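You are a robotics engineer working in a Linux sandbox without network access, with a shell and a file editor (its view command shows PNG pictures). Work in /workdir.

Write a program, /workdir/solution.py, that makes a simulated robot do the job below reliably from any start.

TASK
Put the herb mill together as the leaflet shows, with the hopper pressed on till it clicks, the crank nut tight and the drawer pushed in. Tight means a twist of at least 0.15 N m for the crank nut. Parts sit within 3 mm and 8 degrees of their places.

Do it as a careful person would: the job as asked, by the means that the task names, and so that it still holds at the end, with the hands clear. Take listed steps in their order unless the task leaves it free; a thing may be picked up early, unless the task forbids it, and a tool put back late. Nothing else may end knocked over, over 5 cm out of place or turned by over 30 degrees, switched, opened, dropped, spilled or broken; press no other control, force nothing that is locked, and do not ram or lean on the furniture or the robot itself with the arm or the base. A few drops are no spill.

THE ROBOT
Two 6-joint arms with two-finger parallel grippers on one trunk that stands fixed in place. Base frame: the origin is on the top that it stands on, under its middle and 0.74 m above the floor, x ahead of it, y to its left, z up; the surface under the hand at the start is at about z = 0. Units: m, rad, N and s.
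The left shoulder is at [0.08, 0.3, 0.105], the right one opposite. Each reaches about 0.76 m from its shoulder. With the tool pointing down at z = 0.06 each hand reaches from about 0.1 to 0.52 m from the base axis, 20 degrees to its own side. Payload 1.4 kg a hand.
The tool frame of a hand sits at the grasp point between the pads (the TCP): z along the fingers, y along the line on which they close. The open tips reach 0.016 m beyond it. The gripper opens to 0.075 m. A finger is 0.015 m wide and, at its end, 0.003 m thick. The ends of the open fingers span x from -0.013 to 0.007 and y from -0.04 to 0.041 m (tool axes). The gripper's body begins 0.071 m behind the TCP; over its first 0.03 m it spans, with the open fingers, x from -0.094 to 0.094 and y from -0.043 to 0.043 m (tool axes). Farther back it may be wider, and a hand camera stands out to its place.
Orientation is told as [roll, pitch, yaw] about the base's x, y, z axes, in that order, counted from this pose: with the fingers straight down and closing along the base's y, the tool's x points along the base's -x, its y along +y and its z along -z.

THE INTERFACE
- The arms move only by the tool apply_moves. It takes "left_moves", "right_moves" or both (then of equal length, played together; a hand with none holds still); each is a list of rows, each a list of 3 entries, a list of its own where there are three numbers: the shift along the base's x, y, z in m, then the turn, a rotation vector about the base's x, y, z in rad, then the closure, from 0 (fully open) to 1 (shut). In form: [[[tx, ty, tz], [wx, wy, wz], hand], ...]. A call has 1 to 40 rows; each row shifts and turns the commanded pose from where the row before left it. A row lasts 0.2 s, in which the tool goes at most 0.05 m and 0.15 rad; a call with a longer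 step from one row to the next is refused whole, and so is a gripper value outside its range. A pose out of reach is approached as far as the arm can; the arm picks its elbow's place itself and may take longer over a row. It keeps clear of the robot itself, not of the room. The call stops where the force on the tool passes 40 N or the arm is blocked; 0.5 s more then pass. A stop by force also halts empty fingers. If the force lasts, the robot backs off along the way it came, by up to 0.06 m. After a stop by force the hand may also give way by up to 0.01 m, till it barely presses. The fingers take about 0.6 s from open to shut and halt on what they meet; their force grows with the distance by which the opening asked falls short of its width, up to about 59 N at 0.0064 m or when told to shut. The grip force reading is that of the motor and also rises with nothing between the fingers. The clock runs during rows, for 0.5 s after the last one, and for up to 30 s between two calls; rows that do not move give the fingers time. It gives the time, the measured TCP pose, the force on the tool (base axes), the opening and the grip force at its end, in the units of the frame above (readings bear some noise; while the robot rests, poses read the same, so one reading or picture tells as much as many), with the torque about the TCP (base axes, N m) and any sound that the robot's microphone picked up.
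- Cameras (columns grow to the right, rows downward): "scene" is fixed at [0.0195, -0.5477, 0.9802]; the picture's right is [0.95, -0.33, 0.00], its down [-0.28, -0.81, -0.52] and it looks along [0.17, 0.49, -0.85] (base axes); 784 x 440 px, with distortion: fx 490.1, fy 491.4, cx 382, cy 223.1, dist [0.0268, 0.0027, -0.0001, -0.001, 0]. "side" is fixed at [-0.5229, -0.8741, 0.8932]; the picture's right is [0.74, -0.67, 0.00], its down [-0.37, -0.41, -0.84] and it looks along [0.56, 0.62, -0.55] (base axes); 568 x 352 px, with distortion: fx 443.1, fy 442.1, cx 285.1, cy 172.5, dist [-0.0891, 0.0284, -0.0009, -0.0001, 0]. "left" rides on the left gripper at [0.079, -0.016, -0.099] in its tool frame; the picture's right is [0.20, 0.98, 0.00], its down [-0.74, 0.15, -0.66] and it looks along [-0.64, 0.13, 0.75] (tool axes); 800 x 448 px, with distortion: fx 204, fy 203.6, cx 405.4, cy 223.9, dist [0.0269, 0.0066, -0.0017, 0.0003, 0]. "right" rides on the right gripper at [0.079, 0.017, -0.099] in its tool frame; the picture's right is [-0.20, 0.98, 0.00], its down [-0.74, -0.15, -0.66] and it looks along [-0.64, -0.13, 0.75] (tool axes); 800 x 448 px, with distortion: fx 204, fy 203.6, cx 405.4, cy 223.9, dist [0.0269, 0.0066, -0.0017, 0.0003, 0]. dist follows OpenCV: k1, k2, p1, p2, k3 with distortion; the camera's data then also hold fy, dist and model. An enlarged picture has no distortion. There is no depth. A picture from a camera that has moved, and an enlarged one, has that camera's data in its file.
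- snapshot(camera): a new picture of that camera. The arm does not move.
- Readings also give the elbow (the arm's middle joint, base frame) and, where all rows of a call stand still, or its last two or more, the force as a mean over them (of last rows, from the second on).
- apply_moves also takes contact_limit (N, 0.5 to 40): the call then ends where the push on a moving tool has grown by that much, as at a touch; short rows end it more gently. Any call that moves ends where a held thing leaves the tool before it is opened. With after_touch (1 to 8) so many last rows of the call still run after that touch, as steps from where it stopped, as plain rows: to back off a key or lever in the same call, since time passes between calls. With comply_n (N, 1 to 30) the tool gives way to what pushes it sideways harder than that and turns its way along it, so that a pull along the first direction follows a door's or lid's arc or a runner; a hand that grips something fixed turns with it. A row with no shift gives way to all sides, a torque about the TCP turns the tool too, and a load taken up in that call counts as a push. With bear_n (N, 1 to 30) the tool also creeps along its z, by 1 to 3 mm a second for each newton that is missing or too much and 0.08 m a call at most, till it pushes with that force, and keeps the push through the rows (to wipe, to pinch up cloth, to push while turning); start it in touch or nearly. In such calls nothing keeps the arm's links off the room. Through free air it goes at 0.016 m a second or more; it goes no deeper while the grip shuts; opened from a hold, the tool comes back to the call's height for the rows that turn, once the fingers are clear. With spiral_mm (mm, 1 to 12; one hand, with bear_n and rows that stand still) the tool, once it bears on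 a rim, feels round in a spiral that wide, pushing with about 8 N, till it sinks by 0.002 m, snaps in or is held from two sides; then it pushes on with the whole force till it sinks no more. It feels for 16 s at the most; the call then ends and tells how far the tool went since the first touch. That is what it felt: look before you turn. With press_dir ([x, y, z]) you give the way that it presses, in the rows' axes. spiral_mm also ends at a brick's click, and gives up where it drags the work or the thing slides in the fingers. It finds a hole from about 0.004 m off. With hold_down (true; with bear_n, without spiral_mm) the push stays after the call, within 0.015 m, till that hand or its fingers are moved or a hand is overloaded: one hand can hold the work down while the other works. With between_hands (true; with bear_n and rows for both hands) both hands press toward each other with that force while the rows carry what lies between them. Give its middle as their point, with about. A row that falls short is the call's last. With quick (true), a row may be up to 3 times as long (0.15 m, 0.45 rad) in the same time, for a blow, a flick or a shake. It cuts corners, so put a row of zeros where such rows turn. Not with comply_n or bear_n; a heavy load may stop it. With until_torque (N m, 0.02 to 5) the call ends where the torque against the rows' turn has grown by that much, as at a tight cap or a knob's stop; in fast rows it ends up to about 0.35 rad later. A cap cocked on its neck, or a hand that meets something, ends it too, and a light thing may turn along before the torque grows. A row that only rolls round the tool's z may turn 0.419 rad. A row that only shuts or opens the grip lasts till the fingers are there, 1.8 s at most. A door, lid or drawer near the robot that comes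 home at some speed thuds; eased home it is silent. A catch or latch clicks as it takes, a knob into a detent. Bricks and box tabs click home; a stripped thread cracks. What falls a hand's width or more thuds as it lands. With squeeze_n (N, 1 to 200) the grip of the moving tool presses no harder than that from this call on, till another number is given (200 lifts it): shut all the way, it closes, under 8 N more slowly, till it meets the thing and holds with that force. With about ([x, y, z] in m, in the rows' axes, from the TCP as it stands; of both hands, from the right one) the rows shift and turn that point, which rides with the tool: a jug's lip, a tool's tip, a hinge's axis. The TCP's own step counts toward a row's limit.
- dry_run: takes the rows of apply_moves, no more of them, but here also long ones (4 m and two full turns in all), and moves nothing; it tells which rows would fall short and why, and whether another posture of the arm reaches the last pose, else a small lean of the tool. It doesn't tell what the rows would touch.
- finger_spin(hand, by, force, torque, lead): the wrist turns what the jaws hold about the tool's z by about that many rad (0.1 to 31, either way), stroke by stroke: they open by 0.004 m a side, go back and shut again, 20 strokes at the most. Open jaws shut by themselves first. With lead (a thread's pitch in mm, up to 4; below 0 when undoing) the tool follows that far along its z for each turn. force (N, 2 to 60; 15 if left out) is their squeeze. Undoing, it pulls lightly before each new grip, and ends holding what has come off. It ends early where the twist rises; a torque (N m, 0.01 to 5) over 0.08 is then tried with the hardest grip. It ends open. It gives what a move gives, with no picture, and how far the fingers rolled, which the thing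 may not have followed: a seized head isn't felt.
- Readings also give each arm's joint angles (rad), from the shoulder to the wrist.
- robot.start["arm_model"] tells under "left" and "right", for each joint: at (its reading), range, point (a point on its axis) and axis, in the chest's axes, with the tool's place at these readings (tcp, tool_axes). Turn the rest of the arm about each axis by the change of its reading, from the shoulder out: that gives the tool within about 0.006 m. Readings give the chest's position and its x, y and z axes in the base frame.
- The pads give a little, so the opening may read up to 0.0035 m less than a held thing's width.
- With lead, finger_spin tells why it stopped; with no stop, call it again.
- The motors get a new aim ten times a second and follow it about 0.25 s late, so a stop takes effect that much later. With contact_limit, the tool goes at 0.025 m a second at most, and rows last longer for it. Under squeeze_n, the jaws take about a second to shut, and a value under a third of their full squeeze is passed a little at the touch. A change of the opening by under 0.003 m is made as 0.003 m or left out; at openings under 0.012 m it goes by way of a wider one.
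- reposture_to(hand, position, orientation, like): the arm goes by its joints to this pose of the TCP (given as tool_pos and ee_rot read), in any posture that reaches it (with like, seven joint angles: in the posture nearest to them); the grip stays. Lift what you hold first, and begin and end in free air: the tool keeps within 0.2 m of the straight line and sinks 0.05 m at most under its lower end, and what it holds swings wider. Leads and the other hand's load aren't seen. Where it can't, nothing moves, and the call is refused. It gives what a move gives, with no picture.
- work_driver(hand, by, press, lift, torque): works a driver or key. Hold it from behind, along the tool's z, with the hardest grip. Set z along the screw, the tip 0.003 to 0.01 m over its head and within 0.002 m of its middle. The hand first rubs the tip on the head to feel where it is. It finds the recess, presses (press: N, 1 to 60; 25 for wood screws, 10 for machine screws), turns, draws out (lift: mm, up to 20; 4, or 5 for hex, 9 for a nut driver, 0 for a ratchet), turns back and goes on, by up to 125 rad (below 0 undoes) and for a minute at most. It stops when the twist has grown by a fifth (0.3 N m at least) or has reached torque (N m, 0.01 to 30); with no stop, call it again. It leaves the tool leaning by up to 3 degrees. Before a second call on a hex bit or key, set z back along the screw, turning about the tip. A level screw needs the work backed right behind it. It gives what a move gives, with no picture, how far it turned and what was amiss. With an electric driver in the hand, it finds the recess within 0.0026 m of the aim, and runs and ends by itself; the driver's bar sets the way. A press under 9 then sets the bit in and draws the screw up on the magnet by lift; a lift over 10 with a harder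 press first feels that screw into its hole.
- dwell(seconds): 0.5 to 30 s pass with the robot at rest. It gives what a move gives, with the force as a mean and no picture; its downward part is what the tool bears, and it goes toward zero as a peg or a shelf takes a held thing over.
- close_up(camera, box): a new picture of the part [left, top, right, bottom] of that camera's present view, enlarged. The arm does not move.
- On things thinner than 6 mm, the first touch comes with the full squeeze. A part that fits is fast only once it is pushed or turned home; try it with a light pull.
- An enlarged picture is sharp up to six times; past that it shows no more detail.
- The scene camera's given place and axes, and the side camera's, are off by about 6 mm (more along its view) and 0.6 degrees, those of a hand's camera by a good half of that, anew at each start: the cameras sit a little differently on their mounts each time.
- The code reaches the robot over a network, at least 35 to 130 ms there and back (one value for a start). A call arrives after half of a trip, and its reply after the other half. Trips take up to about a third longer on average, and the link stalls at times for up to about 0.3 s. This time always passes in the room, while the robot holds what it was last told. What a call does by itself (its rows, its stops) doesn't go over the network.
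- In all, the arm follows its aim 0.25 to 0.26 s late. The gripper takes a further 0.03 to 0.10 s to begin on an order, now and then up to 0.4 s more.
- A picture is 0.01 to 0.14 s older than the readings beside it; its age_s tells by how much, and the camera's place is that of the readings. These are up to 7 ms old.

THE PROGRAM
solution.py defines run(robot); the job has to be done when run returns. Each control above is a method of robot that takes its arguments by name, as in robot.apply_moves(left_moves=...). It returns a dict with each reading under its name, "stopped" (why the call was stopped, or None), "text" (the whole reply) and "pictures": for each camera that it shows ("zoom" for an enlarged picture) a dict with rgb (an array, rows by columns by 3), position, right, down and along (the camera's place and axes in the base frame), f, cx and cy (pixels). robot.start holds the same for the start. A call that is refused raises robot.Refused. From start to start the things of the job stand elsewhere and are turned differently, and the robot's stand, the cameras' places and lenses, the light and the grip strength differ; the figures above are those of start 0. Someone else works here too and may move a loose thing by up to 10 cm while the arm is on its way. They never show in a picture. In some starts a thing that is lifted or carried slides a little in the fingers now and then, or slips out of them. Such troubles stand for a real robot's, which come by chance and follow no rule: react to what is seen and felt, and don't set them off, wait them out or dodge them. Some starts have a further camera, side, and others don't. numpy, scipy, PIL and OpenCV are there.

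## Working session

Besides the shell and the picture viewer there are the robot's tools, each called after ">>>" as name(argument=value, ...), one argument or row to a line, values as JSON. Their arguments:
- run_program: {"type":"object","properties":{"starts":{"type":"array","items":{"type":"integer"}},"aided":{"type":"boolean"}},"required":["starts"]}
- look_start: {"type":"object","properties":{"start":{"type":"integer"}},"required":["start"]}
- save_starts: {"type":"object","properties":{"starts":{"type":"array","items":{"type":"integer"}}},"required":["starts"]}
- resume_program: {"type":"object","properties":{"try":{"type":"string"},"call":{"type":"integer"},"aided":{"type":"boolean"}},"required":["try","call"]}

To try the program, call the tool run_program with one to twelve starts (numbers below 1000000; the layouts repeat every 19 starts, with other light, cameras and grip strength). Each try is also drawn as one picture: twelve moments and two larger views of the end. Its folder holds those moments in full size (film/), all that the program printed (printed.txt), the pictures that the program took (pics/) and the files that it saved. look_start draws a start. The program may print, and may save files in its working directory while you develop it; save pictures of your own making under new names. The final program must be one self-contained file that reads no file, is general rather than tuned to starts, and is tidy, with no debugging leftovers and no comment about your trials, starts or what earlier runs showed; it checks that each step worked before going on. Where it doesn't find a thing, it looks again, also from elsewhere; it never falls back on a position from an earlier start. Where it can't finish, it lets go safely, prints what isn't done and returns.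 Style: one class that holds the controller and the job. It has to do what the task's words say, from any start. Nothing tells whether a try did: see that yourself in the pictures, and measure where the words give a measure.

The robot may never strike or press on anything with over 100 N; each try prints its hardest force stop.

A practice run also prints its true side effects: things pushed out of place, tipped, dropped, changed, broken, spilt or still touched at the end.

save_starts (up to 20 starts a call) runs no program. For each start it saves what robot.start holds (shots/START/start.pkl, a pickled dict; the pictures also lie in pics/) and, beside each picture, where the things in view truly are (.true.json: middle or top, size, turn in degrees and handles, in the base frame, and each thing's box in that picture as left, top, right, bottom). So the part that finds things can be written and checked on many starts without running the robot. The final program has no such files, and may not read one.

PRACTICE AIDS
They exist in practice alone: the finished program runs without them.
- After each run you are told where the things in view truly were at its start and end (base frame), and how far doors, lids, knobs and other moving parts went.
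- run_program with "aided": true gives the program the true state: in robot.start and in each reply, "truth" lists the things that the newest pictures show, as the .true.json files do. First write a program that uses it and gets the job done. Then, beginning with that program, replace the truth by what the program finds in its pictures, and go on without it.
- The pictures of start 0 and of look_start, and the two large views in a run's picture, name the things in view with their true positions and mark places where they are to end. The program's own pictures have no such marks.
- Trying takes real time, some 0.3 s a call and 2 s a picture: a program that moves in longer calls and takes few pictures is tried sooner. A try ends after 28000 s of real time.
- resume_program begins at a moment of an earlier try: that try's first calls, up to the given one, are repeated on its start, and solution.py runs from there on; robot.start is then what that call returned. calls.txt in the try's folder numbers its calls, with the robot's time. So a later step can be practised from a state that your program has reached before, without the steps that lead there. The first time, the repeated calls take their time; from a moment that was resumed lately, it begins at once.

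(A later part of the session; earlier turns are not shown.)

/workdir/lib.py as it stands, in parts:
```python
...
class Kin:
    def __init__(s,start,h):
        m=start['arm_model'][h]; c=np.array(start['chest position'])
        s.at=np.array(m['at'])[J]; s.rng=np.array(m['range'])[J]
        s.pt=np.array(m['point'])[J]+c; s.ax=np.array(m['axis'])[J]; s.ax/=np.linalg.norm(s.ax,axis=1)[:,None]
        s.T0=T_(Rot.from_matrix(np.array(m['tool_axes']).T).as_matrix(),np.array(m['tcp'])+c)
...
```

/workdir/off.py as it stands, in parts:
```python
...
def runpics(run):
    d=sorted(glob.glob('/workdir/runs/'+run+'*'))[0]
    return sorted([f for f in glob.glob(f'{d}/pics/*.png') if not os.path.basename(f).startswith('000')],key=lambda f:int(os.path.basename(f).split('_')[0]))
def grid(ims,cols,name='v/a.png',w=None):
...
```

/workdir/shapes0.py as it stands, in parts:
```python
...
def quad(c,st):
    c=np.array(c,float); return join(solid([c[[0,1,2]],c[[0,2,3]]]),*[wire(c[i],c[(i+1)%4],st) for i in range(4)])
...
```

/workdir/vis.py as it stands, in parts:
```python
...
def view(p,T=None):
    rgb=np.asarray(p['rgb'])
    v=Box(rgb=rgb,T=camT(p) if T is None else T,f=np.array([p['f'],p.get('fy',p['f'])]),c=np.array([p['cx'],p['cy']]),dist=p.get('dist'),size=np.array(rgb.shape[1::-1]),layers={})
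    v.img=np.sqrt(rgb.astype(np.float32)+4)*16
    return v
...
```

View /workdir/v/a.png

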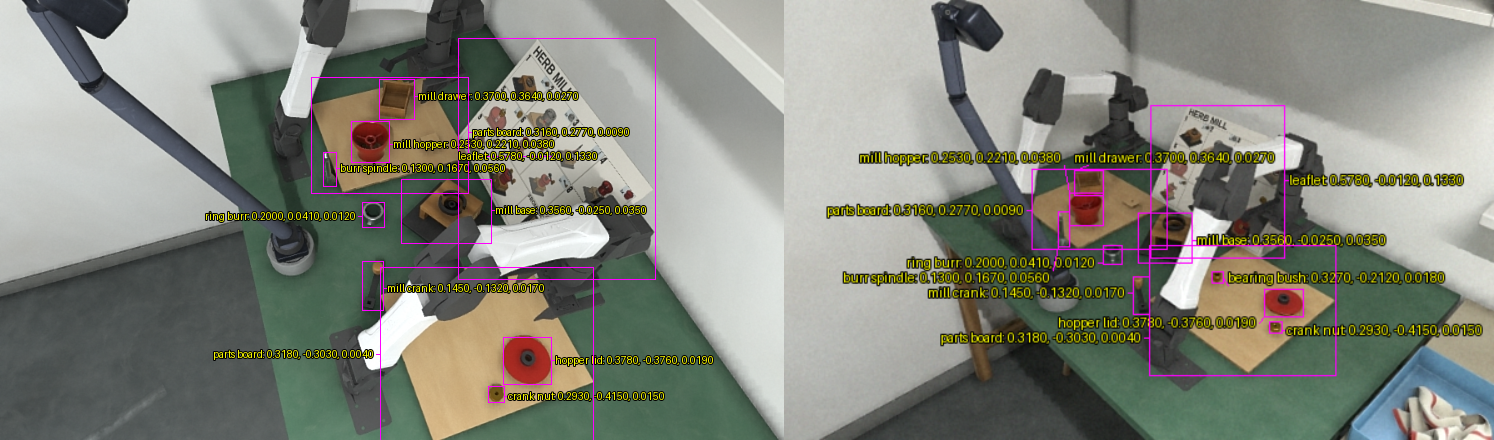

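```bash
mkdir -p /workdir/src && cd /workdir/src && cat > a_geometry.py <<'E'
"""Puts the herb mill together with two soft, imprecise arms.

Every thing is a small model whose edges are matched in the hand cameras' pictures. One Kalman filter
turns those matches into the things' poses and into a calibration of both arms. Each part is then picked,
lined up over its seat under the eyes of both cameras, let down and checked, in the leaflet's order.

Poses are 4 x 4 matrices, and a twist is a shift and a rotation vector about a pose's own origin.
Most helpers take stacks of either. Units are metres and radians.
"""
from types import SimpleNamespace as Record

import cv2
import numpy as np
from numpy.linalg import norm
from scipy.linalg import block_diag
from scipy.spatial.transform import Rotation

PI = np.pi
X, Y, Z = 0, 1, 2
UP = np.array([0., 0., 1.])


# ---------------------------------------------------------------- poses

def shift(*where):
    """A translation, given as one vector or as x, y and z."""
    p = np.asarray(where[0], float) if len(where) == 1 else np.stack(np.broadcast_arrays(*where), -1)
    pose = np.tile(np.eye(4), p.shape[:-1] + (1, 1))
    pose[..., :3, 3] = p
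    return pose


def turn(axis, angle):
    """A rotation about the X, Y or Z axis."""
    pose = np.tile(np.eye(4), np.shape(angle) + (1, 1))
    i, j = (axis + 1) % 3, (axis + 2) % 3
    pose[..., i, i] = pose[..., j, j] = np.cos(angle)
    pose[..., j, i] = np.sin(angle)
    pose[..., i, j] = -np.sin(angle)
    return pose


def inverse(pose):
    back = pose.copy()
    back[..., :3, :3] = pose[..., :3, :3].swapaxes(-1, -2)
    back[..., :3, 3:] = -back[..., :3, :3] @ pose[..., :3, 3:]
    return back


def moved(pose, points):
    points = np.asarray(points, float)
    origin = pose[..., :3, 3] if points.ndim == 1 else pose[..., None, :3, 3]
    return points @ pose[..., :3, :3].swapaxes(-1, -2) + origin


def nudged(pose, twist):
    twist = np.asarray(twist, float)
    out = shift(pose[..., :3, 3] + twist[..., :3])
    spin = Rotation.from_rotvec(twist[..., 3:].reshape(-1, 3)).as_matrix()
    out[..., :3, :3] = spin.reshape(twist.shape[:-1] + (3, 3)) @ pose[..., :3, :3]
    return out


def twist_between(a, b):
    """The twist that nudges pose a into pose b."""
    spin = b[..., :3, :3] @ a[..., :3, :3].swapaxes(-1, -2)
    angles = Rotation.from_matrix(spin.reshape(-1, 3, 3)).as_rotvec().reshape(spin.shape[:-1])
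    return np.concatenate([b[..., :3, 3] - a[..., :3, 3], angles], -1)


def lever(arm):
    """The matrix that carries a twist over to a point that lies further on by the vector arm."""
    matrix = np.eye(6)
    matrix[:3, 3:] = np.cross(arm, np.eye(3))
    return matrix


def unit(v):
    return v / (norm(v, axis=-1, keepdims=True) + 1e-12)


def spread(*deviations):
    return np.diag(np.square(deviations))


def heading(pose):
    return np.arctan2(pose[..., 1, 0], pose[..., 0, 0])


def wrapped(angle, period=2 * PI):
    return (angle + period / 2) % period - period / 2


def every(*choices):
    """All combinations of the choices, one flat array for each."""
    return [grid.ravel() for grid in np.meshgrid(*choices, indexing="ij")]


def thinned(count, most):
    return np.linspace(0, count - 1, min(count, most)).astype(int)


# ---------------------------------------------------------------- the arm

SHOULDER = np.array([.02, 0, .1052])
UPPER_ARM, FOREARM, ELBOW_CRANK, WRIST = .264, .245, .06, .0739
WRIST_TO_TCP = np.array([.044, 0, .1664])
JOINT_AXES = (Z, Y, Y, Y, X, Z)
JOINT_RANGE = np.array([[-2.5, -1.536, .035, -1.536, -1.536, -2.06], [2.5, 2.06, 3.054, 1.536, 1.536, 2.06]])
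FINGERS_DOWN = turn(Y, PI)
FULL_GAP = .075


def arm_frames(joints):
    """The frames of the six joints and of the tool, from the arm's foot."""
    links = ([0, 0, 0], SHOULDER, [0, 0, UPPER_ARM], [-ELBOW_CRANK, 0, FOREARM], [0, 0, WRIST], [0, 0, 0])
    frames = [np.eye(4)]
    for i, link in enumerate(links):
        frames.append(frames[-1] @ shift(link) @ turn(JOINT_AXES[i], joints[..., i]))
    return frames[1:] + [frames[-1] @ shift(WRIST_TO_TCP)]


def arm_joints(tool):
    """The joints for a tool pose. Out of reach, the elbow comes out beyond its range."""
    wrist = moved(tool, -WRIST_TO_TCP)
    swing = np.arctan2(wrist[..., Y], wrist[..., X])
    axes = turn(Z, -swing) @ tool
    pitch = np.arctan2(axes[..., X, Z], axes[..., Z, Z]) % (2 * PI)
    out = np.hypot(wrist[..., X], wrist[..., Y]) - SHOULDER[X] - WRIST * np.sin(pitch)
    up = wrist[..., Z] - SHOULDER[Z] - WRIST * np.cos(pitch)
    fore = np.hypot(FOREARM, ELBOW_CRANK)
    cosine = (out ** 2 + up ** 2 - UPPER_ARM ** 2 - fore ** 2) / (2 * UPPER_ARM * fore)
    bend = np.arccos(np.clip(cosine, -1, 1))
    shoulder = np.arctan2(out, up) - np.arctan2(fore * np.sin(bend), UPPER_ARM + fore * np.cos(bend))
    elbow = np.where(cosine < .95, bend + np.arctan2(ELBOW_CRANK, FOREARM), -1)
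    return np.stack([swing, shoulder, elbow, pitch - shoulder - elbow, -np.arcsin(np.clip(axes[..., Y, Z], -1, 1)),
                     np.arctan2(axes[..., Y, X], axes[..., Y, Y])], -1)


def joint_room(joints):
    return np.minimum(joints - JOINT_RANGE[0], JOINT_RANGE[1] - joints).min(-1)


def joint_twists(frames):
    """The tool's twist for a turn of each joint, as columns."""
    axes = np.array([frame[:3, axis] for frame, axis in zip(frames, JOINT_AXES)])
    arms = np.array([frames[-1][:3, 3] - frame[:3, 3] for frame in frames[:6]])
    return np.vstack([np.cross(axes, arms).T, axes.T])


def overhang(joints):
    """How far the hand hangs out beyond each joint, about its mean; the links sag in proportion."""
    pitch = np.cumsum(joints[..., 1:4], -1)
    links = np.sin(pitch) * [UPPER_ARM, FOREARM, .15] - [.08, .22, .04]
    out = np.zeros(joints.shape)
    out[..., 1:4] = np.cumsum(links[..., ::-1], -1)[..., ::-1]
    return out

E
cat > b_shapes.py <<'E'

# ---------------------------------------------------------------- shapes

# Paints, each a range of redness, log(r / g), and of blueness, log(r b / g / g).
ANY, GREEN, GREY, BOARD, WOOD, RED, BRASS = range(7)
PAINTS = np.array([[-99, 99, -99, 99], [-.9, -.13, -1.2, -.15], [-.13, .13, -.2, .2], [.08, .3, -.32, -.05],
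                   [.24, .8, -.47, .05], [.4, 99, .15, 99], [-.13, 1.2, -99, -.48]], np.float32)


def solid(faces=(), paint=ANY, points=(), tangents=(), cones=(), boxes=(), lathes=()):
    """A shape: painted triangles, points along its edges, cones that give outlines, and bodies to keep off."""
    faces = np.reshape(faces, (-1, 3, 3))
    return Record(faces=faces, paints=np.broadcast_to(paint, len(faces)).astype(int),
                  points=np.reshape(points, (-1, 3)), tangents=np.reshape(tangents, (-1, 3)),
                  cones=list(cones), boxes=list(boxes), lathes=list(lathes))


def joined(*shapes):
    stack = {key: np.concatenate([vars(s)[key] for s in shapes]) for key in ("faces", "paints", "points", "tangents")}
    lists = {key: [item for s in shapes for item in vars(s)[key]] for key in ("cones", "boxes", "lathes")}
    return Record(**stack, **lists)


def placed(pose, shape):
    return solid(moved(pose, shape.faces.reshape(-1, 3)), shape.paints, moved(pose, shape.points),
                 shape.tangents @ pose[:3, :3].T,
                 *[[(pose @ own, size) for own, size in items] for items in (shape.cones, shape.boxes, shape.lathes)])


def wire(corners, step):
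    """Visible edges along a chain of corners."""
    corners = np.array(corners, float)
    pieces = []
    for a, b in zip(corners, corners[1:]):
        n = max(1, round(norm(b - a) / step))
        pieces.append(solid(points=a + np.outer((np.arange(n) + .5) / n, b - a), tangents=np.tile(unit(b - a), (n, 1))))
    return joined(*pieces)


def loft(loops, paint):
    """The skin over a stack of four-cornered loops."""
    loops = np.array(loops, float)
    quads = [loops[0], loops[-1]] + [np.array([a[i - 1], a[i], b[i], b[i - 1]])
                                     for a, b in zip(loops, loops[1:]) for i in range(4)]
    return solid([quad[[0, i, i + 1]] for quad in quads for i in (1, 2)], paint)


def block(low, high, paint, step=None):
    """A box; with a step, its twelve edges are visible."""
    (x0, y0, z0), (x1, y1, z1) = low, high
    loops = [[(x0, y0, z), (x1, y0, z), (x1, y1, z), (x0, y1, z)] for z in (z0, z1)]
    edges = [wire(chain, step) for chain in [loop + loop[:1] for loop in loops] + list(zip(*loops))] if step else []
    return joined(loft(loops, paint), *edges, solid(boxes=[(shift(np.add(low, high) / 2), np.subtract(high, low) / 2)]))


def lathe(profile, paint, step, smooth=(), arc=(0, 2 * PI)):
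    """A turned body from (radius, height) corners, with one paint or one for each stretch between them.

    Every corner makes a visible circle, but for those listed as smooth.
    """
    profile = np.array(profile, float)
    span = arc[1] - arc[0]
    around = np.linspace(*arc, int((14 + 450 * profile[:, 0].max()) * span / 2 / PI) + 2)

    def circle(radius, height, angles):
        return np.c_[radius * np.cos(angles), radius * np.sin(angles), np.full(len(angles), height)]

    pieces = [solid(lathes=[(np.eye(4), profile)])]
    for i, (radius, height) in enumerate(profile):
        if radius > 0 and i not in smooth:
            n = max(12, int(radius * span / step))
            angles = arc[0] + (np.arange(n) + .5) / n * span
            pieces.append(solid(points=circle(radius, height, angles), tangents=circle(1, 0, angles + PI / 2)))
    for low, high, colour in zip(profile, profile[1:], np.broadcast_to(paint, len(profile) - 1)):
        p, q = circle(*low, around), circle(*high, around)
        faces = [np.stack(corners, 1) for corners, radius in (((p[:-1], p[1:], q[1:]), low[0]),
                                                              ((p[:-1], q[:-1], q[1:]), high[0])) if radius > 0]
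        count = round((high[1] - low[1]) / step)
        pieces.append(solid(np.concatenate(faces), colour, cones=[(np.eye(4), (*low, *high, count))] * int(count > 0)))
        if span < 2 * PI:
            pieces += [wire([p[end], q[end]], step) for end in (0, -1)]
    return joined(*pieces)


def distance_to(shape, points):
    """The distance of points from the shape's surface; inside a box it is negative."""
    nearest = np.full(len(points), np.inf)
    for pose, half in shape.boxes:
        beyond = np.abs(moved(inverse(pose), points)) - half
        nearest = np.minimum(nearest, norm(np.maximum(beyond, 0), axis=1) + np.minimum(beyond.max(1), 0))
    for pose, profile in shape.lathes:
        local = moved(inverse(pose), points)
        r, z = np.hypot(local[:, :1], local[:, 1:2]) - profile[:-1, 0], local[:, 2:] - profile[:-1, 1]
        dr, dz = np.diff(profile, axis=0).T
        along = np.clip((r * dr + z * dz) / (dr ** 2 + dz ** 2), 0, 1)
        nearest = np.minimum(nearest, np.hypot(r - along * dr, z - along * dz).min(1))
    return nearest


def surface_points(shape, count):
    """Points spread over the shape by area, and their paints."""
    faces = shape.faces
    area = np.cumsum(norm(np.cross(faces[:, 1] - faces[:, 0], faces[:, 2] - faces[:, 0]), axis=1))
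    chosen = np.searchsorted(area, (np.arange(count) + .5) / count * area[-1])
    weights = np.random.default_rng(0).dirichlet([1, 1, 1], count)
    return (faces[chosen] * weights[..., None]).sum(1), shape.paints[chosen]


def outposts(shape, count):
    """A few points that span the shape, each as far as can be from those before."""
    points = np.vstack([shape.faces.reshape(-1, 3), surface_points(shape, 300)[0]])
    away, chosen = norm(points - points.mean(0), axis=1), []
    for _ in range(count):
        chosen.append(points[away.argmax()])
        away = np.minimum(away if len(chosen) > 1 else np.inf, norm(points - chosen[-1], axis=1))
    return np.array(chosen)


# A finger in sections: z, x of its sloping edge, and y of its inner and outer face beyond half the gap.
FINGER = np.array([[.016, -.006, 0, .0023], [-.012, -.032, 0, .0075], [-.03, -.05, .001, .015],
                   [-.048, -.07, .003, .023], [-.058, -.094, .004, .028], [-.07, -.094, .004, .028]])
FINGER_BACK = .007
PALM = block([-.097, -.049, -.094], [.008, .049, -.071], ANY)


def finger_shapes(gap):
    fingers = []
    for side in (1, -1):
        loops = np.array([[(x, side * (gap / 2 + y), z) for x, y in
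                           ((FINGER_BACK, outer), (FINGER_BACK, inner), (edge, inner), (edge, outer))]
                          for z, edge, inner, outer in FINGER])
        chains = [loops[:4, 0], loops[:3, 2], loops[:3, 3], loops[0, :3]]
        fingers.append(joined(loft(loops, GREY), *[wire(chain, .0015) for chain in chains]))
    return fingers


def hand_balls(gap):
    """Balls (x, y, z, radius) in the tool frame that fill the hand."""
    balls = []
    for z in (.015, .011, .005, -.002, -.01, -.02, -.032, -.046, -.06):
        edge, inner, outer = (np.interp(-z, -FINGER[:, 0], FINGER[:, i]) for i in (1, 2, 3))
        radius = (outer - inner) / 2
        balls += [(x, side * (gap / 2 + inner + radius), z, radius) for side in (1, -1)
                  for x in np.linspace(edge + radius, FINGER_BACK - radius, 3 if z > -.015 else 4)]
    balls += [(x, y, -.083, .018) for x in (-.083, -.058, -.031, -.006) for y in (-.035, 0, .035)]
    balls += [(-.044, 0, -.11, .036), (-.044, 0, -.14, .036), (-.044, 0, -.175, .048)]
    balls += [(.085, 0, -.106, .033), (.05, 0, -.113, .018), (.015, 0, -.119, .016)]
    return np.array(balls)


# Balls that fill the links: the joint whose frame they are in, then x, y, z and radius.
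LINK_BALLS = ([(0, .01, 0, .09, .06)] + [(1, 0, 0, z, .045) for z in (.06, .13, .2, .264)]
              + [(2, -.05, 0, z, .045) for z in (.02, .09, .16)] + [(3, 0, 0, 0, .05)])


def base_shape():
    side, front, top, plate, door, roof, hole, step = .05, -.05, .058, .012, .036, .046, .018, .002
    collar = [(.031, top), (.031, .0688), (.0303, .0695), (.0255, .0695), (.0243, .0683), (.0243, top)]
    slot = .171
    outline = [[(-side, front, top), (side, front, top), (side, side, top), (-side, side, top), (-side, front, top),
                (-side, front, plate), (-door, front, plate), (-door, front, roof), (door, front, roof),
                (door, front, plate), (side, front, plate), (side, front, top)],
               [(side, front, plate), (side, side, plate), (side, side, top)],
               [(side, side, plate), (-side, side, plate), (-side, side, top)],
               [(-side, side, plate), (-side, front, plate)]]
    return joined(block([-.075, -.088, 0], [.075, .062, plate], GREY, 2 * step),
                  block([-side, front, roof], [side, -.025, top], WOOD), block([-side, .025, roof], [side, side, top], WOOD),
                  block([-side, front, roof], [-.025, side, top], WOOD), block([.025, front, roof], [side, side, top], WOOD),
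                  block([-side, front, plate], [-door, side, roof], WOOD), block([door, front, plate], [side, side, roof], WOOD),
                  block([-door, .04, plate], [door, side, roof], WOOD),
                  lathe(collar, GREY, step / 2, (1, 4), (slot, PI - slot)),
                  lathe(collar, GREY, step / 2, (1, 4), (PI + slot, 2 * PI - slot)),
                  lathe([(.037, top), (hole, top), (hole, roof)], WOOD, step / 2, (0,)),
                  lathe([(.008, roof), (.008, .054), (.0045, .054), (.0045, roof)], GREY, step / 2, (0, 3)),
                  *[wire(chain, step) for chain in outline])


def ring_shape():
    wall = [(.0163, 0), (.0235, 0), (.0235, .024), (.0189, .024), (.0163, 0)]
    lug = block([.0235, -.0037, 0], [.03, .0037, .0096], ANY, .001)
    return joined(lathe(wall, [GREY, ANY, GREY, ANY], .001, (4,)), lug, placed(turn(Z, PI), lug))


def spindle_shape():
    shaft = [(0, 0), (.004, 0), (.004, .012), (.015, .012), (.0077, .033), (.0058, .033), (.0058, .0875), (0, .0875)]
    thread = [(.003, .099), (.003, .111), (.002, .113), (0, .113)]
    return joined(lathe(shaft, [ANY, ANY, ANY, ANY, GREY, ANY, GREY], .001),
                  block([-.0036, -.0036, .0875], [.0036, .0036, .099], ANY, .0007), lathe(thread, GREY, .0007, (0, 1)))


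def hopper_shape():
    wall = [(.0315, 0), (.0335, 0), (.0335, .026), (.045, .0512), (.045, .06), (.0416, .06), (.0416, .0512),
            (.0285, .022), (.0315, .015), (.0315, 0)]
    hub = [(.0132, .038), (.0132, .0467), (.009, .0467), (.009, .038)]
    return joined(lathe(wall, RED, .002, (2, 3, 6, 7, 8, 9)), lathe(hub, RED, .0012, (0, 3)))


def bush_shape():
    wall = [(.0062, 0), (.0083, 0), (.0083, .0075), (.0115, .0075), (.0115, .0187), (.0062, .0187), (.0062, 0)]
    return lathe(wall, [BRASS] * 5 + [ANY], .0007, (6,))


def lid_shape():
    disc = [(.0065, 0), (.0405, 0), (.0405, .0055), (.045, .0055), (.045, .008), (.013, .011), (.013, .021),
            (.0066, .021), (.0065, 0)]
    return lathe(disc, [RED] * 5 + [GREY, GREY, ANY], .0015, (2, 8))


def crank_shape():
    half, top, hole = .0112, .012, .0039
    square = [(hole, hole), (-hole, hole), (-hole, -hole), (hole, -hole), (hole, hole)]
    knob = [(.007, .005), (.01, .016), (.01, .029), (.0065, .034), (0, .034)]
    return joined(block([-half, -half, 0], [half, half, top], GREY, .0012),
                  *[wire([(x, y, z) for x, y in square], .0006) for z in (0, top)],
                  block([half, -.0075, 0], [.0865, .0075, .005], GREY, .002),
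                  placed(shift(.0765, 0, 0), lathe(knob, WOOD, .0012, (0, 1, 2, 3))))


def nut_shape():
    wall = [(.0033, 0), (.009, 0), (.009, .0045), (.0126, .0045), (.0126, .014), (.0033, .014), (.0033, 0)]
    return lathe(wall, [BRASS] * 5 + [ANY], .0007, (6,))


def drawer_shape():
    side, top, back, front, wall, step = .0352, .032, .0565, -.0308, .004, .002
    edges = []
    for x, y, heights in ((side, back, (0, top)), (side - wall, back - wall, (wall, top))):
        edges += [[(-x, front, z), (-x, y, z), (x, y, z), (x, front, z)] for z in heights]
        edges += [[(corner, y, z) for z in heights] for corner in (x, -x)]
    knob = lathe([(.0067, .0387), (.0067, .0447), (.0102, .0447), (.0102, .0567), (0, .0567)], BRASS, step / 2)
    return joined(block([-side, front, 0], [wall - side, back, top], WOOD), block([side - wall, front, 0], [side, back, top], WOOD),
                  block([-side, back - wall, 0], [side, back, top], WOOD), block([-side, front, 0], [side, back, wall], WOOD),
                  block([-.042, -.0387, 0], [.042, front, .0373], WOOD, step),
                  placed(shift(0, 0, .0188) @ turn(X, PI / 2), knob), *[wire(chain, step) for chain in edges])


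BOARD_HALF, BOARD_TOP = np.array([.165, .15]), .008


def board_shape():
    x, y = BOARD_HALF
    rim = [(x, y, BOARD_TOP), (-x, y, BOARD_TOP), (-x, -y, BOARD_TOP), (x, -y, BOARD_TOP), (x, y, BOARD_TOP)]
    return joined(block([-x, -y, 0], [x, y, BOARD_TOP], BOARD), wire(rim, .006))


def leaflet_shape():
    half, length = .21, .3
    rim = [(0, half, 0), (0, -half, 0), (0, -half, length), (0, half, length), (0, half, 0)]
    sheet = joined(block([0, -half, 0], [.003, half, length], GREY), wire(rim, .008))
    stand = block([-.02, -half, 0], [.097, half, .004], GREY), block([.02, -half, 0], [.06, half, .19], GREY)
    return joined(placed(shift(-.093, 0, .001) @ turn(Y, .52), sheet), solid(boxes=joined(*stand).boxes))

E
cat > c_vision.py <<'E'

# ---------------------------------------------------------------- pictures

def make_view(picture, pose):
    rgb = np.asarray(picture["rgb"])
    return Record(rgb=rgb, image=np.sqrt(rgb.astype(np.float32) + 4) * 16, pose=pose, size=np.array(rgb.shape[1::-1]),
                  focal=np.array([picture["f"], picture.get("fy", picture["f"])]), dist=picture.get("dist"),
                  centre=np.array([picture["cx"], picture["cy"]]), layers={})


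def through_lens(view, local):
    """Pixels of points in the camera's frame."""
    depth = np.maximum(local[..., Z], 1e-3)
    x, y = local[..., X] / depth, local[..., Y] / depth
    if view.dist is not None:
        k1, k2, p1, p2, k3 = view.dist
        r2 = x * x + y * y
        capped = np.minimum(r2, 6)
        gain = 1 + capped * (k1 + capped * (k2 + capped * k3)) + 2 * (p1 * y + p2 * x)
        x, y = x * gain + p2 * r2, y * gain + p1 * r2
    return np.stack([x * view.focal[0] + view.centre[0], y * view.focal[1] + view.centre[1]], -1)


def pixels(view, points):
    return through_lens(view, moved(inverse(view.pose), points))


def in_picture(view, uv, margin=3):
    return ((uv > margin) & (uv < view.size - 1 - margin)).all(-1)


def sample(image, uv):
    uv = np.clip(uv, -9, 9999).astype(np.float32)
    return cv2.remap(image, uv[..., 0], uv[..., 1], cv2.INTER_LINEAR, borderMode=cv2.BORDER_REPLICATE)


def blurred(view, sigma):
    if sigma not in view.layers:
        view.layers[sigma] = cv2.GaussianBlur(view.image, (0, 0), sigma)
    return view.layers[sigma]


def likeness(colours, paint):
    """How well colours fit a paint, from 0 to 1."""
    red, green, blue = np.moveaxis(2 * np.log(colours), -1, 0)
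    redness, blueness, limits = red - green, red + blue - 2 * green, PAINTS[paint]
    within = np.minimum(np.minimum(redness - limits[..., 0], limits[..., 1] - redness),
                        np.minimum(blueness - limits[..., 2], limits[..., 3] - blueness))
    return np.clip(.5 + within / .08, 0, 1)


def evidence(view, level):
    """Where edges of eight directions and each paint lie near, at 2 ** level pixels to the cell."""
    if ("cells", level) not in view.layers:
        if level == 1:
            image = cv2.resize(blurred(view, .7), None, fx=.5, fy=.5, interpolation=cv2.INTER_AREA)
            gx, gy = (cv2.Sobel(image, -1, *order) / 4 for order in ((1, 0), (0, 1)))
            xx, yy, xy = (gx * gx).sum(2), (gy * gy).sum(2), (gx * gy).sum(2)
            strength = np.clip((np.sqrt(np.hypot(xx - yy, 2 * xy)) - 4) / 14, 0, 1)
            doubled = np.arctan2(2 * xy, xx - yy)
            cells = [strength * np.clip(np.cos(doubled - i * np.float32(PI / 4)) * 2.5 - 1.3, 0, 1) for i in range(8)]
            cells += [likeness(image, paint) for paint in range(len(PAINTS))]
        else:
            evidence(view, level - 1)
            cells = [np.ascontiguousarray(cv2.dilate(cell, np.ones((2, 2)), anchor=(0, 0))[::2, ::2])
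                     for cell in view.layers["cells", level - 1]]
        view.layers["cells", level] = cells
    if ("near", level) not in view.layers:
        view.layers["near", level] = np.array([
            (cv2.blur(cv2.dilate(cell, np.ones((3, 3))), (3, 3)) * 2 + cv2.GaussianBlur(cell, (3, 3), 0)) / 2.6
            for cell in view.layers["cells", level]])
    return view.layers["near", level]


def cast(eye, targets, faces):
    """For the ray through each target, the first face it meets and how near: 1 at the target, 0 for none."""
    a, b, c = (faces - eye).astype(np.float32).swapaxes(0, 1)
    planes = np.cross(b, c), np.cross(c, a), np.cross(a, b)
    volume = (planes[0] * a).sum(1, keepdims=True)
    volume[np.abs(volume) < 1e-13] = np.inf
    u, v, w = ((targets - eye).astype(np.float32) @ (plane / volume).T for plane in planes)
    nearness = (u + v + w) * (np.minimum(np.minimum(u, v), w) >= 0)
    first = nearness.argmax(1)
    return first, nearness[np.arange(len(first)), first]


def outline(shape, eye):
    """Points and tangents of the shape's edges and of its outline as seen from the eye."""
    points, tangents = [shape.points], [shape.tangents]
    for pose, (r0, z0, r1, z1, count) in shape.cones:
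        x, y, z = moved(inverse(pose), eye)
        cosine = (r0 + (r1 - r0) * (z - z0) / (z1 - z0)) / (np.hypot(x, y) + 1e-9)
        for side in (1, -1) if abs(cosine) < .98 else ():
            angle = np.arctan2(y, x) + side * np.arccos(cosine)
            a, b = moved(pose, [(r * np.cos(angle), r * np.sin(angle), h) for r, h in ((r0, z0), (r1, z1))])
            points.append(a + np.outer((np.arange(count) + .5) / count, b - a))
            tangents.append(np.tile(unit(b - a), (count, 1)))
    return np.concatenate(points), np.concatenate(tangents)


def visible_marks(view, shape, pose, cover, most):
    """The shape's edge points that the view should show past the cover, with the paints on their two sides."""
    eye = moved(inverse(pose), view.pose[:3, 3])
    points, tangents = outline(shape, eye)
    local = moved(inverse(view.pose) @ pose, points)
    keep = in_picture(view, through_lens(view, local)) & (local[:, Z] > .02)
    keep = np.flatnonzero(keep & (np.abs((unit(points - eye) * tangents).sum(1)) < .95))
    keep = keep[thinned(len(keep), 2 * most)]
    if not len(keep):
        return None
    points, tangents = points[keep], tangents[keep]
    away = norm(points - eye, axis=1)
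    faces = np.concatenate([shape.faces, moved(inverse(pose), cover.reshape(-1, 3)).reshape(-1, 3, 3)])
    clear = cast(eye, points, faces)[1] * (1 - .0012 / away) < 1
    if clear.sum() < 12:
        return None
    points, tangents, away = points[clear], tangents[clear], away[clear]
    scale = view.focal[0] / np.median(local[keep, Z])
    aside = max(.0007, 2 / scale)
    across = unit(np.cross(tangents, points - eye)) * aside
    sides = []
    for side in (-1, 1):
        face, nearness = cast(eye, points + side * across, shape.faces)
        sides.append(np.where(nearness > .8, shape.paints[face], ANY))
    return Record(points=points, tangents=tangents, sides=np.array(sides), scale=scale, aside=aside * scale)


def projected_marks(view, marks, pose):
    """The marks' pixels and normals, and how far they move along these for a twist of the pose."""
    points = moved(pose, marks.points)
    uv, *stepped = pixels(view, points + np.vstack([np.zeros(3), np.eye(3) * 1e-6])[:, None])
    slopes = (np.stack(stepped, -1) - uv[..., None]) / 1e-6
    along = unit(np.einsum("nij,nj->ni", slopes, marks.tangents @ pose[:3, :3].T))
    normals = along[:, ::-1] * [1, -1]
    pull = np.einsum("ni,nij->nj", normals, slopes)
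    return uv, normals, np.c_[pull, np.cross(points - pose[:3, 3], pull)]


def find_edges(view, marks, uv, normals, reach):
    """The offset along each normal to the likeliest edge within about reach pixels, and its quality."""
    step = max(.5, reach / 6)
    offsets = np.arange(-20, 21) * step
    image = blurred(view, .7 if step < 1 else 1.2 if step < 2.5 else 2.5)
    line = uv[:, None] + offsets[:, None] * normals[:, None]
    along = normals[:, None, ::-1] * [-1, 1] * np.clip(1.5 * step, 1.5, 4)
    profile = sum(sample(image, line + k * along) for k in (-1, 0, 1)) / 3
    span = 2 if step < .8 else 1
    contrast = norm(np.roll(profile, -span, 1) - np.roll(profile, span, 1), axis=2)
    quality = contrast ** 2 / (contrast ** 2 + 81) * (.8 + .2 * contrast / (contrast[:, 3:-3].max(1, keepdims=True) + 1e-6))
    quality *= (contrast >= np.roll(contrast, 1, 1)) & (contrast > np.roll(contrast, -1, 1))
    aside = int(np.clip(round(marks.aside / step), 2, 8))
    for side, paints in zip((-1, 1), marks.sides):
        quality *= .35 + .65 * np.roll(likeness(profile, paints[:, None]), -side * aside, 1)
    best = (quality * np.exp(-.5 * (offsets / reach) ** 2))[:, 5:-5].argmax(1) + 5
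    rows = np.arange(len(best))
    a, b, c = (contrast[rows, best + k] for k in (-1, 0, 1))
    fraction = np.clip(.5 * (a - c) / np.minimum(a - 2 * b + c, -1e-6), -.5, .5)
    return offsets[best] + step * fraction, quality[rows, best] * in_picture(view, uv)


def rough_poses(view, marks, pose, covariance, rng):
    """The few best poses of a coarse-to-fine random search within the covariance, and their blur in pixels."""
    _, normals, slopes = projected_marks(view, marks, pose)
    root = np.linalg.cholesky(covariance)
    _, widths, axes = np.linalg.svd(slopes @ root / np.sqrt(len(slopes)), full_matrices=False)
    if widths[0] < 2:
        return [pose], 2 * widths[0]
    top = next(level for level in range(1, 7) if np.prod(np.maximum(1, 3 * widths / 2 ** level)) < 2500 or level == 6)
    few = thinned(len(normals), 70)
    direction = np.round(np.arctan2(normals[few, 1], normals[few, 0]) / PI * 8).astype(int) % 8
    channels = np.vstack([direction, 8 + marks.sides[:, few]])
    to_twist = (root @ axes.T * (widths > .5)).T

    def rate(guesses, level):
        cells = evidence(view, level)
        uv = through_lens(view, moved(inverse(view.pose) @ nudged(pose, guesses @ to_twist), marks.points[few]))
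        column, row = (np.clip((uv[..., k] + .5) / 2 ** level, 0, cells.shape[2 - k] - 1).astype(int) for k in (0, 1))
        edge, left, right = (cells[channel, row, column] for channel in channels)
        return ((.2 + edge) * (.3 + left) * (.3 + right)).mean(-1) / 2 - .003 * (guesses ** 2).sum(-1)

    def distinct(guesses, rating, apart, count):
        chosen = []
        for _ in range(count):
            chosen.append(guesses[rating.argmax()])
            rating = np.where(norm((guesses - chosen[-1]) * widths, axis=1) < apart, -np.inf, rating)
            if rating.max() < rate(chosen[0][None], level)[0] * .7:
                break
        return np.array(chosen)

    level = top
    guesses = rng.normal(size=(int(np.clip(3 * np.prod(np.maximum(1, 3 * widths / 2 ** top)), 200, 4000)), 6))
    guesses *= np.clip(widths / 2 ** top, .3, 1.2) * (widths > .5)
    guesses[0] = 0
    seeds = distinct(guesses, rate(guesses, top), 1.5 * 2 ** top, 10)
    for level in np.repeat(range(top, 0, -1), 2):
        steps = rng.normal(size=(len(seeds), 50, 6)) * np.minimum(.5, .45 * 2 ** level / (widths + 1e-9)) * (widths > .5)
        steps[:, 0] = 0
        rating = rate(seeds[:, None] + steps, level)
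        seeds, rating = seeds + steps[np.arange(len(seeds)), rating.argmax(1)], rating.max(1)
    return nudged(pose, distinct(seeds, rating, 4, 3) @ to_twist), 5


def refine(view, marks, pose, prior, covariance, reaches):
    """Draws the marks onto the picture's edges, held by the prior pose and its covariance."""
    stiffness = np.linalg.inv(covariance)
    for reach in reaches:
        uv, normals, slopes = projected_marks(view, marks, pose)
        errors, quality = find_edges(view, marks, uv, normals, reach)
        weights = quality / (reach ** 2 + (1.5 * errors) ** 2) * min(1, 150 / len(errors))
        information = slopes.T @ (slopes * weights[:, None])
        pull = slopes.T @ (weights * errors) + stiffness @ twist_between(pose, prior)
        pose = nudged(pose, np.linalg.solve(information + stiffness, pull))
    twist = twist_between(prior, pose)
    return Record(pose=pose, information=information, marks=marks, surprise=twist @ stiffness @ twist,
                  score=np.mean(quality * np.exp(-.5 * (errors / reaches[-1]) ** 2)))


def match(view, shape, pose, covariance, cover, rng):
    """The best fit of a shape near a pose, or None where the view doesn't show it.

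    The fit's covariance is the given one, widened by what the model's own errors allow.
    """
    marks = visible_marks(view, shape, pose, cover, 160)
    if marks is None:
        return None
    points = moved(pose, marks.points)
    middle = points.mean(0)
    ray, vague = middle - view.pose[:3, 3], .00012 + .2 / marks.scale
    share = vague / np.sqrt(points.var(0).sum())
    carry = lever(pose[:3, 3] - middle)
    covariance = covariance + carry @ block_diag(np.eye(3) * vague ** 2 + np.outer(ray, ray) * share ** 2,
                                                 np.eye(3) * share ** 2) @ carry.T
    fine = max(1, .00022 * marks.scale)
    starts, blur = rough_poses(view, marks, pose, covariance, rng)
    reaches = np.geomspace(max(blur, 2 * fine), 1.3 * fine, 4)
    fit = max((refine(view, marks, start, pose, covariance, reaches) for start in starts), key=merit)
    marks = visible_marks(view, shape, fit.pose, cover, 260)
    if marks is None:
        return None
    fit = refine(view, marks, fit.pose, pose, covariance, fine * np.array([2.5, 1.8, 1.3, 1, 1]))
    fit.covariance = covariance
    return fit


def merit(fit):
    return -1 if fit is None else fit.score - .003 * fit.surprise

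E
cd .. && cat > core.py <<'E'
import glob,os,json,pickle,time,sys
for _f in ('a_geometry','b_shapes','c_vision'): exec(compile(open(f'/workdir/src/{_f}.py').read(),f'/workdir/src/{_f}.py','exec'))
np.set_printoptions(precision=4,suppress=True,linewidth=170)
def load(f):
    p=json.load(open(f[:-4]+'.json')); p['rgb']=cv2.imread(f)[...,::-1].copy(); return p
def camT(p):
    T=shift(p['position']); T[:3,:3]=Rotation.from_matrix(np.array([p['right'],p['down'],p['along']]).T).as_matrix(); return T
def runpics(run):
    d=sorted(glob.glob('/workdir/runs/'+run+'*'))[0]
    return sorted([f for f in glob.glob(f'{d}/pics/*.png') if not os.path.basename(f).startswith('000')],key=lambda f:int(os.path.basename(f).split('_')[0]))
def grid(ims,cols,name='v/a.png',w=None):
    if w: ims=[cv2.resize(i,(w,int(w*.56)),interpolation=cv2.INTER_AREA) for i in ims]
    ims=list(ims)
    while len(ims)%cols: ims.append(ims[0]*0)
    cv2.imwrite(name,np.vstack([np.hstack(ims[i:i+cols]) for i in range(0,len(ims),cols)]))
def truth(k):
    out=[]
    for f in glob.glob(f'/workdir/shots/{k%19}/pics/000_*.true.json'):
        for t in json.load(open(f))['things']:
            if not any(t['name']==o['name'] and t['centre']==o['centre'] for o in out): out.append(t)
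    return out
def drawfit(v,fits,text=''):
    im=v.rgb[...,::-1].copy()
    for fit in fits:
        if fit is None: continue
        for u in pixels(v,moved(fit.pose,fit.marks.points)): cv2.circle(im,tuple(int(round(a*16)) for a in np.clip(u,-99,9999)),18,(255,255,0) if fit.score>.3 else (255,0,255),-1,cv2.LINE_AA,4)
    cv2.putText(im,text,(4,24),0,.8,(0,255,255),2); return im
NOCOVER=np.zeros((0,3,3))
E
cat > t_match.py <<'E'
from core import *
P=dict(ring=('ring burr',[0,0,-.012],[('004_start0',0,19),('004_start0',0,20),('006_start14',14,6),('006_start14',14,8)]),
 bush=('bearing bush',[0,0,-.0095],[('004_start0',0,7),('004_start0',0,8),('006_start14',14,10),('006_start5',5,2),('006_start5',5,4)]),
 lid=('hopper lid',[0,0,-.0105],[('004_start0',0,3),('004_start0',0,4),('006_start14',14,12),('006_start16',16,10)]),
 nut=('crank nut',[0,0,-.007],[('004_start0',0,5),('004_start0',0,6),('006_start16',16,6),('006_start16',16,8)]),
 hopper=('mill hopper',[0,0,-.03],[('004_start0',0,16),('004_start0',0,17),('006_start16',16,12),('006_start16',16,14)]),
 crank=('mill crank',[-.0375,0,-.017],[('006_start14',14,14),('006_start5',5,6),('006_start5',5,8),('006_start5',5,10),('006_start16',16,2),('006_start16',16,4)]),
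 drawer=('mill drawer',[0,0,-.019],[('004_start0',0,14),('004_start0',0,15),('006_start5',5,12),('006_start5',5,14),('006_start5',5,16),('006_start16',16,16),('006_start16',16,18)]),
 spindle=('burr spindle',[0,0,-.0565],[('004_start0',0,18),('006_start5',5,18),('006_start5',5,19),('006_start5',5,20)]),
 base=('mill base',[0,.013,-.035],[('004_start0',0,i) for i in (11,12,13,21)]+[('006_start16',16,i) for i in (20,22,23)]))
rng=np.random.default_rng(0); ims=[]
for n,(name,org,pics) in P.items():
    s=globals()[n+'_shape'](); out=''; t0=time.process_time()
    for run,k,i in pics:
        p=load(runpics(run)[i-1]); v=make_view(p,camT(p)); t=[t for t in truth(k) if t['name']==name][0]
        T=shift(t['centre'])@turn(Z,np.radians(t['yaw']))@shift(org)
        if n=='bush' and k==5: T=T@shift(0,0,.019)@turn(X,PI)
        S=spread(.009,.009,.007,.07,.07,.07)
        f=match(v,s,T,S,NOCOVER,rng); f2=match(v,s,nudged(T,[.004,-.003,0,0,0,0]),S,NOCOVER,rng); out+=' %.2f/%.2f(%.1f)'%(f.score,f2.score,norm((f.pose-f2.pose)[:3,3])*1000)
        if n in('spindle','base') or f.score<.5: ims.append(drawfit(v,[f],'%s %.2f'%(n,f.score)))
    print(n,len(s.faces),out,'%.2fs'%((time.process_time()-t0)/len(pics)/2))
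grid(ims,4,w=400)
E
OMP_NUM_THREADS=1 python3 t_match.py
```

```text
ring 224  0.68/0.68(0.0) 0.76/0.75(0.0) 0.71/0.71(0.0) 0.74/0.74(0.0) 0.06s
bush 240  0.74/0.74(0.4) 0.55/0.55(0.1) 0.54/0.53(0.1) 0.65/0.64(0.1) 0.60/0.59(0.2) 0.05s
lid 560  0.76/0.76(0.0) 0.63/0.63(0.0) 0.52/0.51(0.2) 0.79/0.79(0.0) 0.05s
nut 240  0.69/0.68(0.0) 0.56/0.55(0.0) 0.51/0.50(0.2) 0.50/0.49(0.7) 0.05s
hopper 750  0.63/0.62(3.3) 0.56/0.56(0.0) 0.61/0.61(0.0) 0.56/0.56(0.0) 0.06s
crank 157  0.54/0.53(0.8) 0.59/0.72(0.7) 0.61/0.61(0.0) 0.60/0.60(0.0) 0.56/0.56(0.2) 0.61/0.61(0.4) 0.05s
drawer 193  0.71/0.71(0.0) 0.71/0.71(0.0) 0.60/0.60(0.0) 0.69/0.69(0.0) 0.55/0.55(0.0) 0.63/0.62(0.0) 0.66/0.66(0.0) 0.06s
spindle 344  0.46/0.45(0.1) 0.65/0.65(0.1) 0.43/0.40(2.4) 0.58/0.57(0.2) 0.06s
base 588  0.54/0.54(0.1) 0.43/0.44(0.2) 0.53/0.52(0.1) 0.47/0.47(0.1) 0.48/0.46(0.1) 0.43/0.43(0.0) 0.40/0.40(0.6) 0.05s
```

View /workdir/v/a.png

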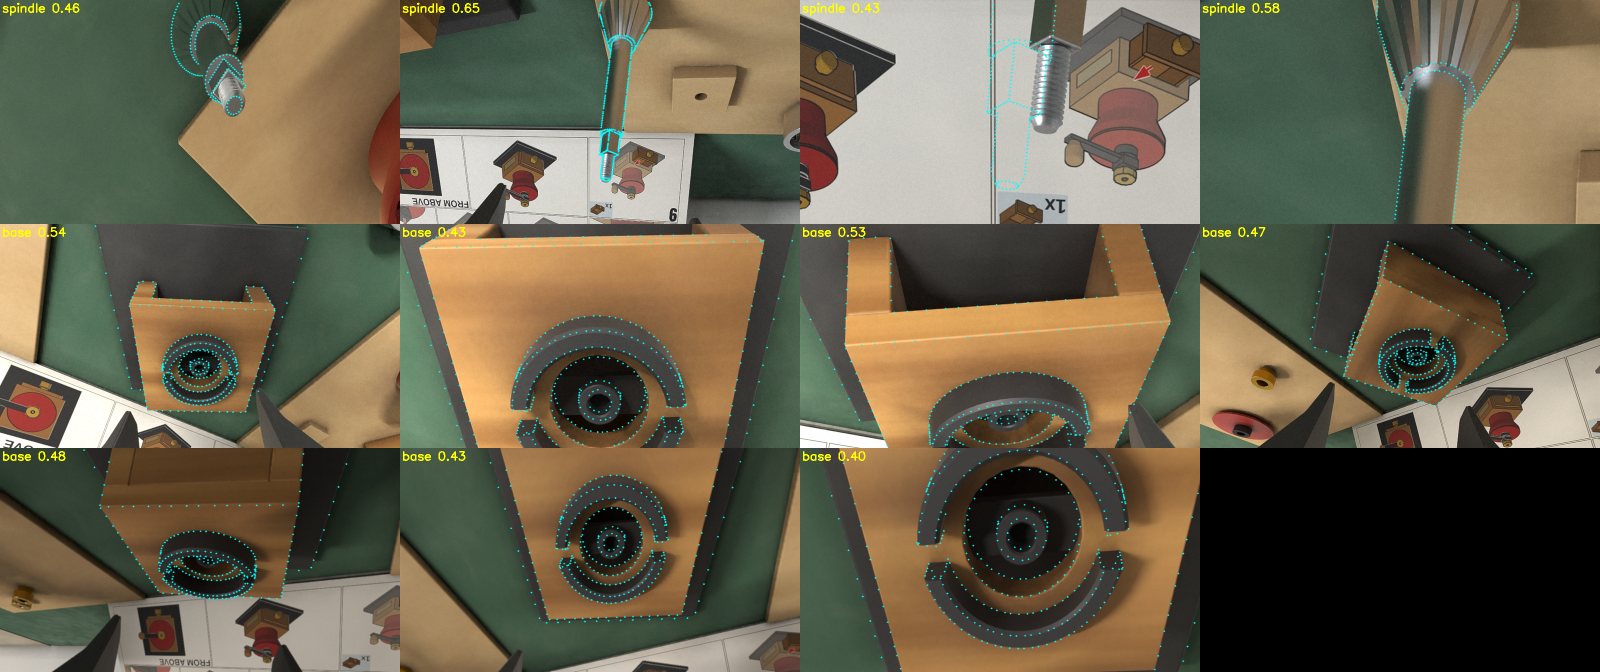

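```bash
cd /workdir
cat > t_fingers.py <<'E'
from core import *
def tool(r,h):
    T=shift(r[h+'_tool_pos']); T[:3,:3]=Rotation.from_euler('xyz',r[h+'_ee_rot']).as_matrix(); return T@FINGERS_DOWN
rng=np.random.default_rng(0); D={'left':[],'right':[]}; ims=[]
def fit(p,r,h):
    M=inverse(tool(r,h))@camT(p); v=make_view(p,M); c=lever(-M[:3,3])
    f=match(v,joined(*finger_shapes(r[h+'_finger_gap'])),np.eye(4),c@spread(.003,.003,.003,.006,.006,.006)@c.T,NOCOVER,rng)
    return v,f
for k in range(19):
    st=pickle.load(open(f'shots/{k}/start.pkl','rb'))
    for h in D:
        v,f=fit(st['pictures'][h],st,h); D[h].append(np.r_[twist_between(np.eye(4),f.pose)*1000,f.score])
for h in D: print(h,'\n',np.mean(D[h],0),'\n',np.std(D[h],0))
print(D['right'][10])
F=runpics('006_start10'); log=pickle.load(open('runs/006_start10/log.pkl','rb')); R=[]
for e in log:
    if e[0]=='pic': R.append(last)
    else: last=e[3]
for k in range(13,19):
    v,f=fit(load(F[k-1]),R[k-1],'right'); print(k,twist_between(np.eye(4),f.pose)*1000,f.score)
    if k%2==0: ims.append(drawfit(v,[f]))
grid(ims,2)
for k in range(19):
    T=truth(k); b=[t for t in T if t['name']=='parts board']; b.sort(key=lambda t:-t['centre'][1]); l=[t for t in T if t['name']=='leaflet']
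    s=[t for t in T if t['name']=='burr spindle']
    if len(b)==2 and s: 
        F=inverse(shift(b[0]['centre'])@turn(Z,np.radians(b[0]['yaw']+90))); print(k,b[0]['yaw'],b[1]['yaw'],moved(F,b[1]['centre'])[:2],moved(F,l[0]['centre'])[:2],l[0]['yaw'],'spindle',moved(F,s[0]['centre'])[:2],s[0]['centre'][2])
E
OMP_NUM_THREADS=1 python3 t_fingers.py
```

```text
left 
 [-0.1894  0.1174 -3.4537  2.0323 -3.9701  0.4644  0.5947] 
 [2.154  1.5919 2.6852 3.6453 2.4203 2.2079 0.0709]
right 
 [-0.1873 -1.0235 -2.9925  2.4763 -3.9981 -1.213   0.6442] 
 [2.7193 2.342  2.6696 2.4119 2.2278 2.0173 0.0421]
[ 3.1511 -1.5608 -4.1905  0.8766  2.0736  0.1484  0.6532]
13 [ 2.4015 -1.603  -4.9435  0.206   1.6434 -1.0151] 0.6870827777799734
14 [ 2.0273 -1.5691 -3.5401 -0.3279  1.3627 -1.2292] 0.5924241879221315
15 [ 2.9507 -1.1902 -5.2865  1.6009  2.0895  1.0076] 0.7389319868595494
16 [ 2.2507 -1.1881 -3.1765  3.553   7.2807 10.8625] 0.6294225925235256
17 [-2.3582 -2.3183  1.1624  1.7738  2.5069 -1.0792] 0.8243028909317374
18 [-4.2521 -2.6023  4.4531 -1.1135  8.0071 -2.2221] 0.7843310641810226
0 -90.0 -90.0 [ 0.002 -0.58 ] [ 0.262 -0.289] -90.0 spindle [-0.186 -0.11 ] 0.056
1 -91.0 -91.0 [ 0.0001 -0.5801] [ 0.2621 -0.2905] -91.0 spindle [0.0411 0.1687] 0.056
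2 -91.0 -91.0 [ 0.0041 -0.58  ] [ 0.2631 -0.2885] -91.0 spindle [ 0.0103 -0.0738] 0.064Traceback (most recent call last):
  File "/workdir/t_fingers.py", line 27, in <module>
    F=inverse(shift(b[0]['centre'])@turn(Z,np.radians(b[0]['yaw']+90))); print(k,b[0]['yaw'],b[1]['yaw'],moved(F,b[1]['centre'])[:2],moved(F,l[0]['centre'])[:2],l[0]['yaw'],'spindle',moved(F,s[0]['centre'])[:2],s[0]['centre'][2])
                                                                                                                                             ~^^^
IndexError: list index out of range
```

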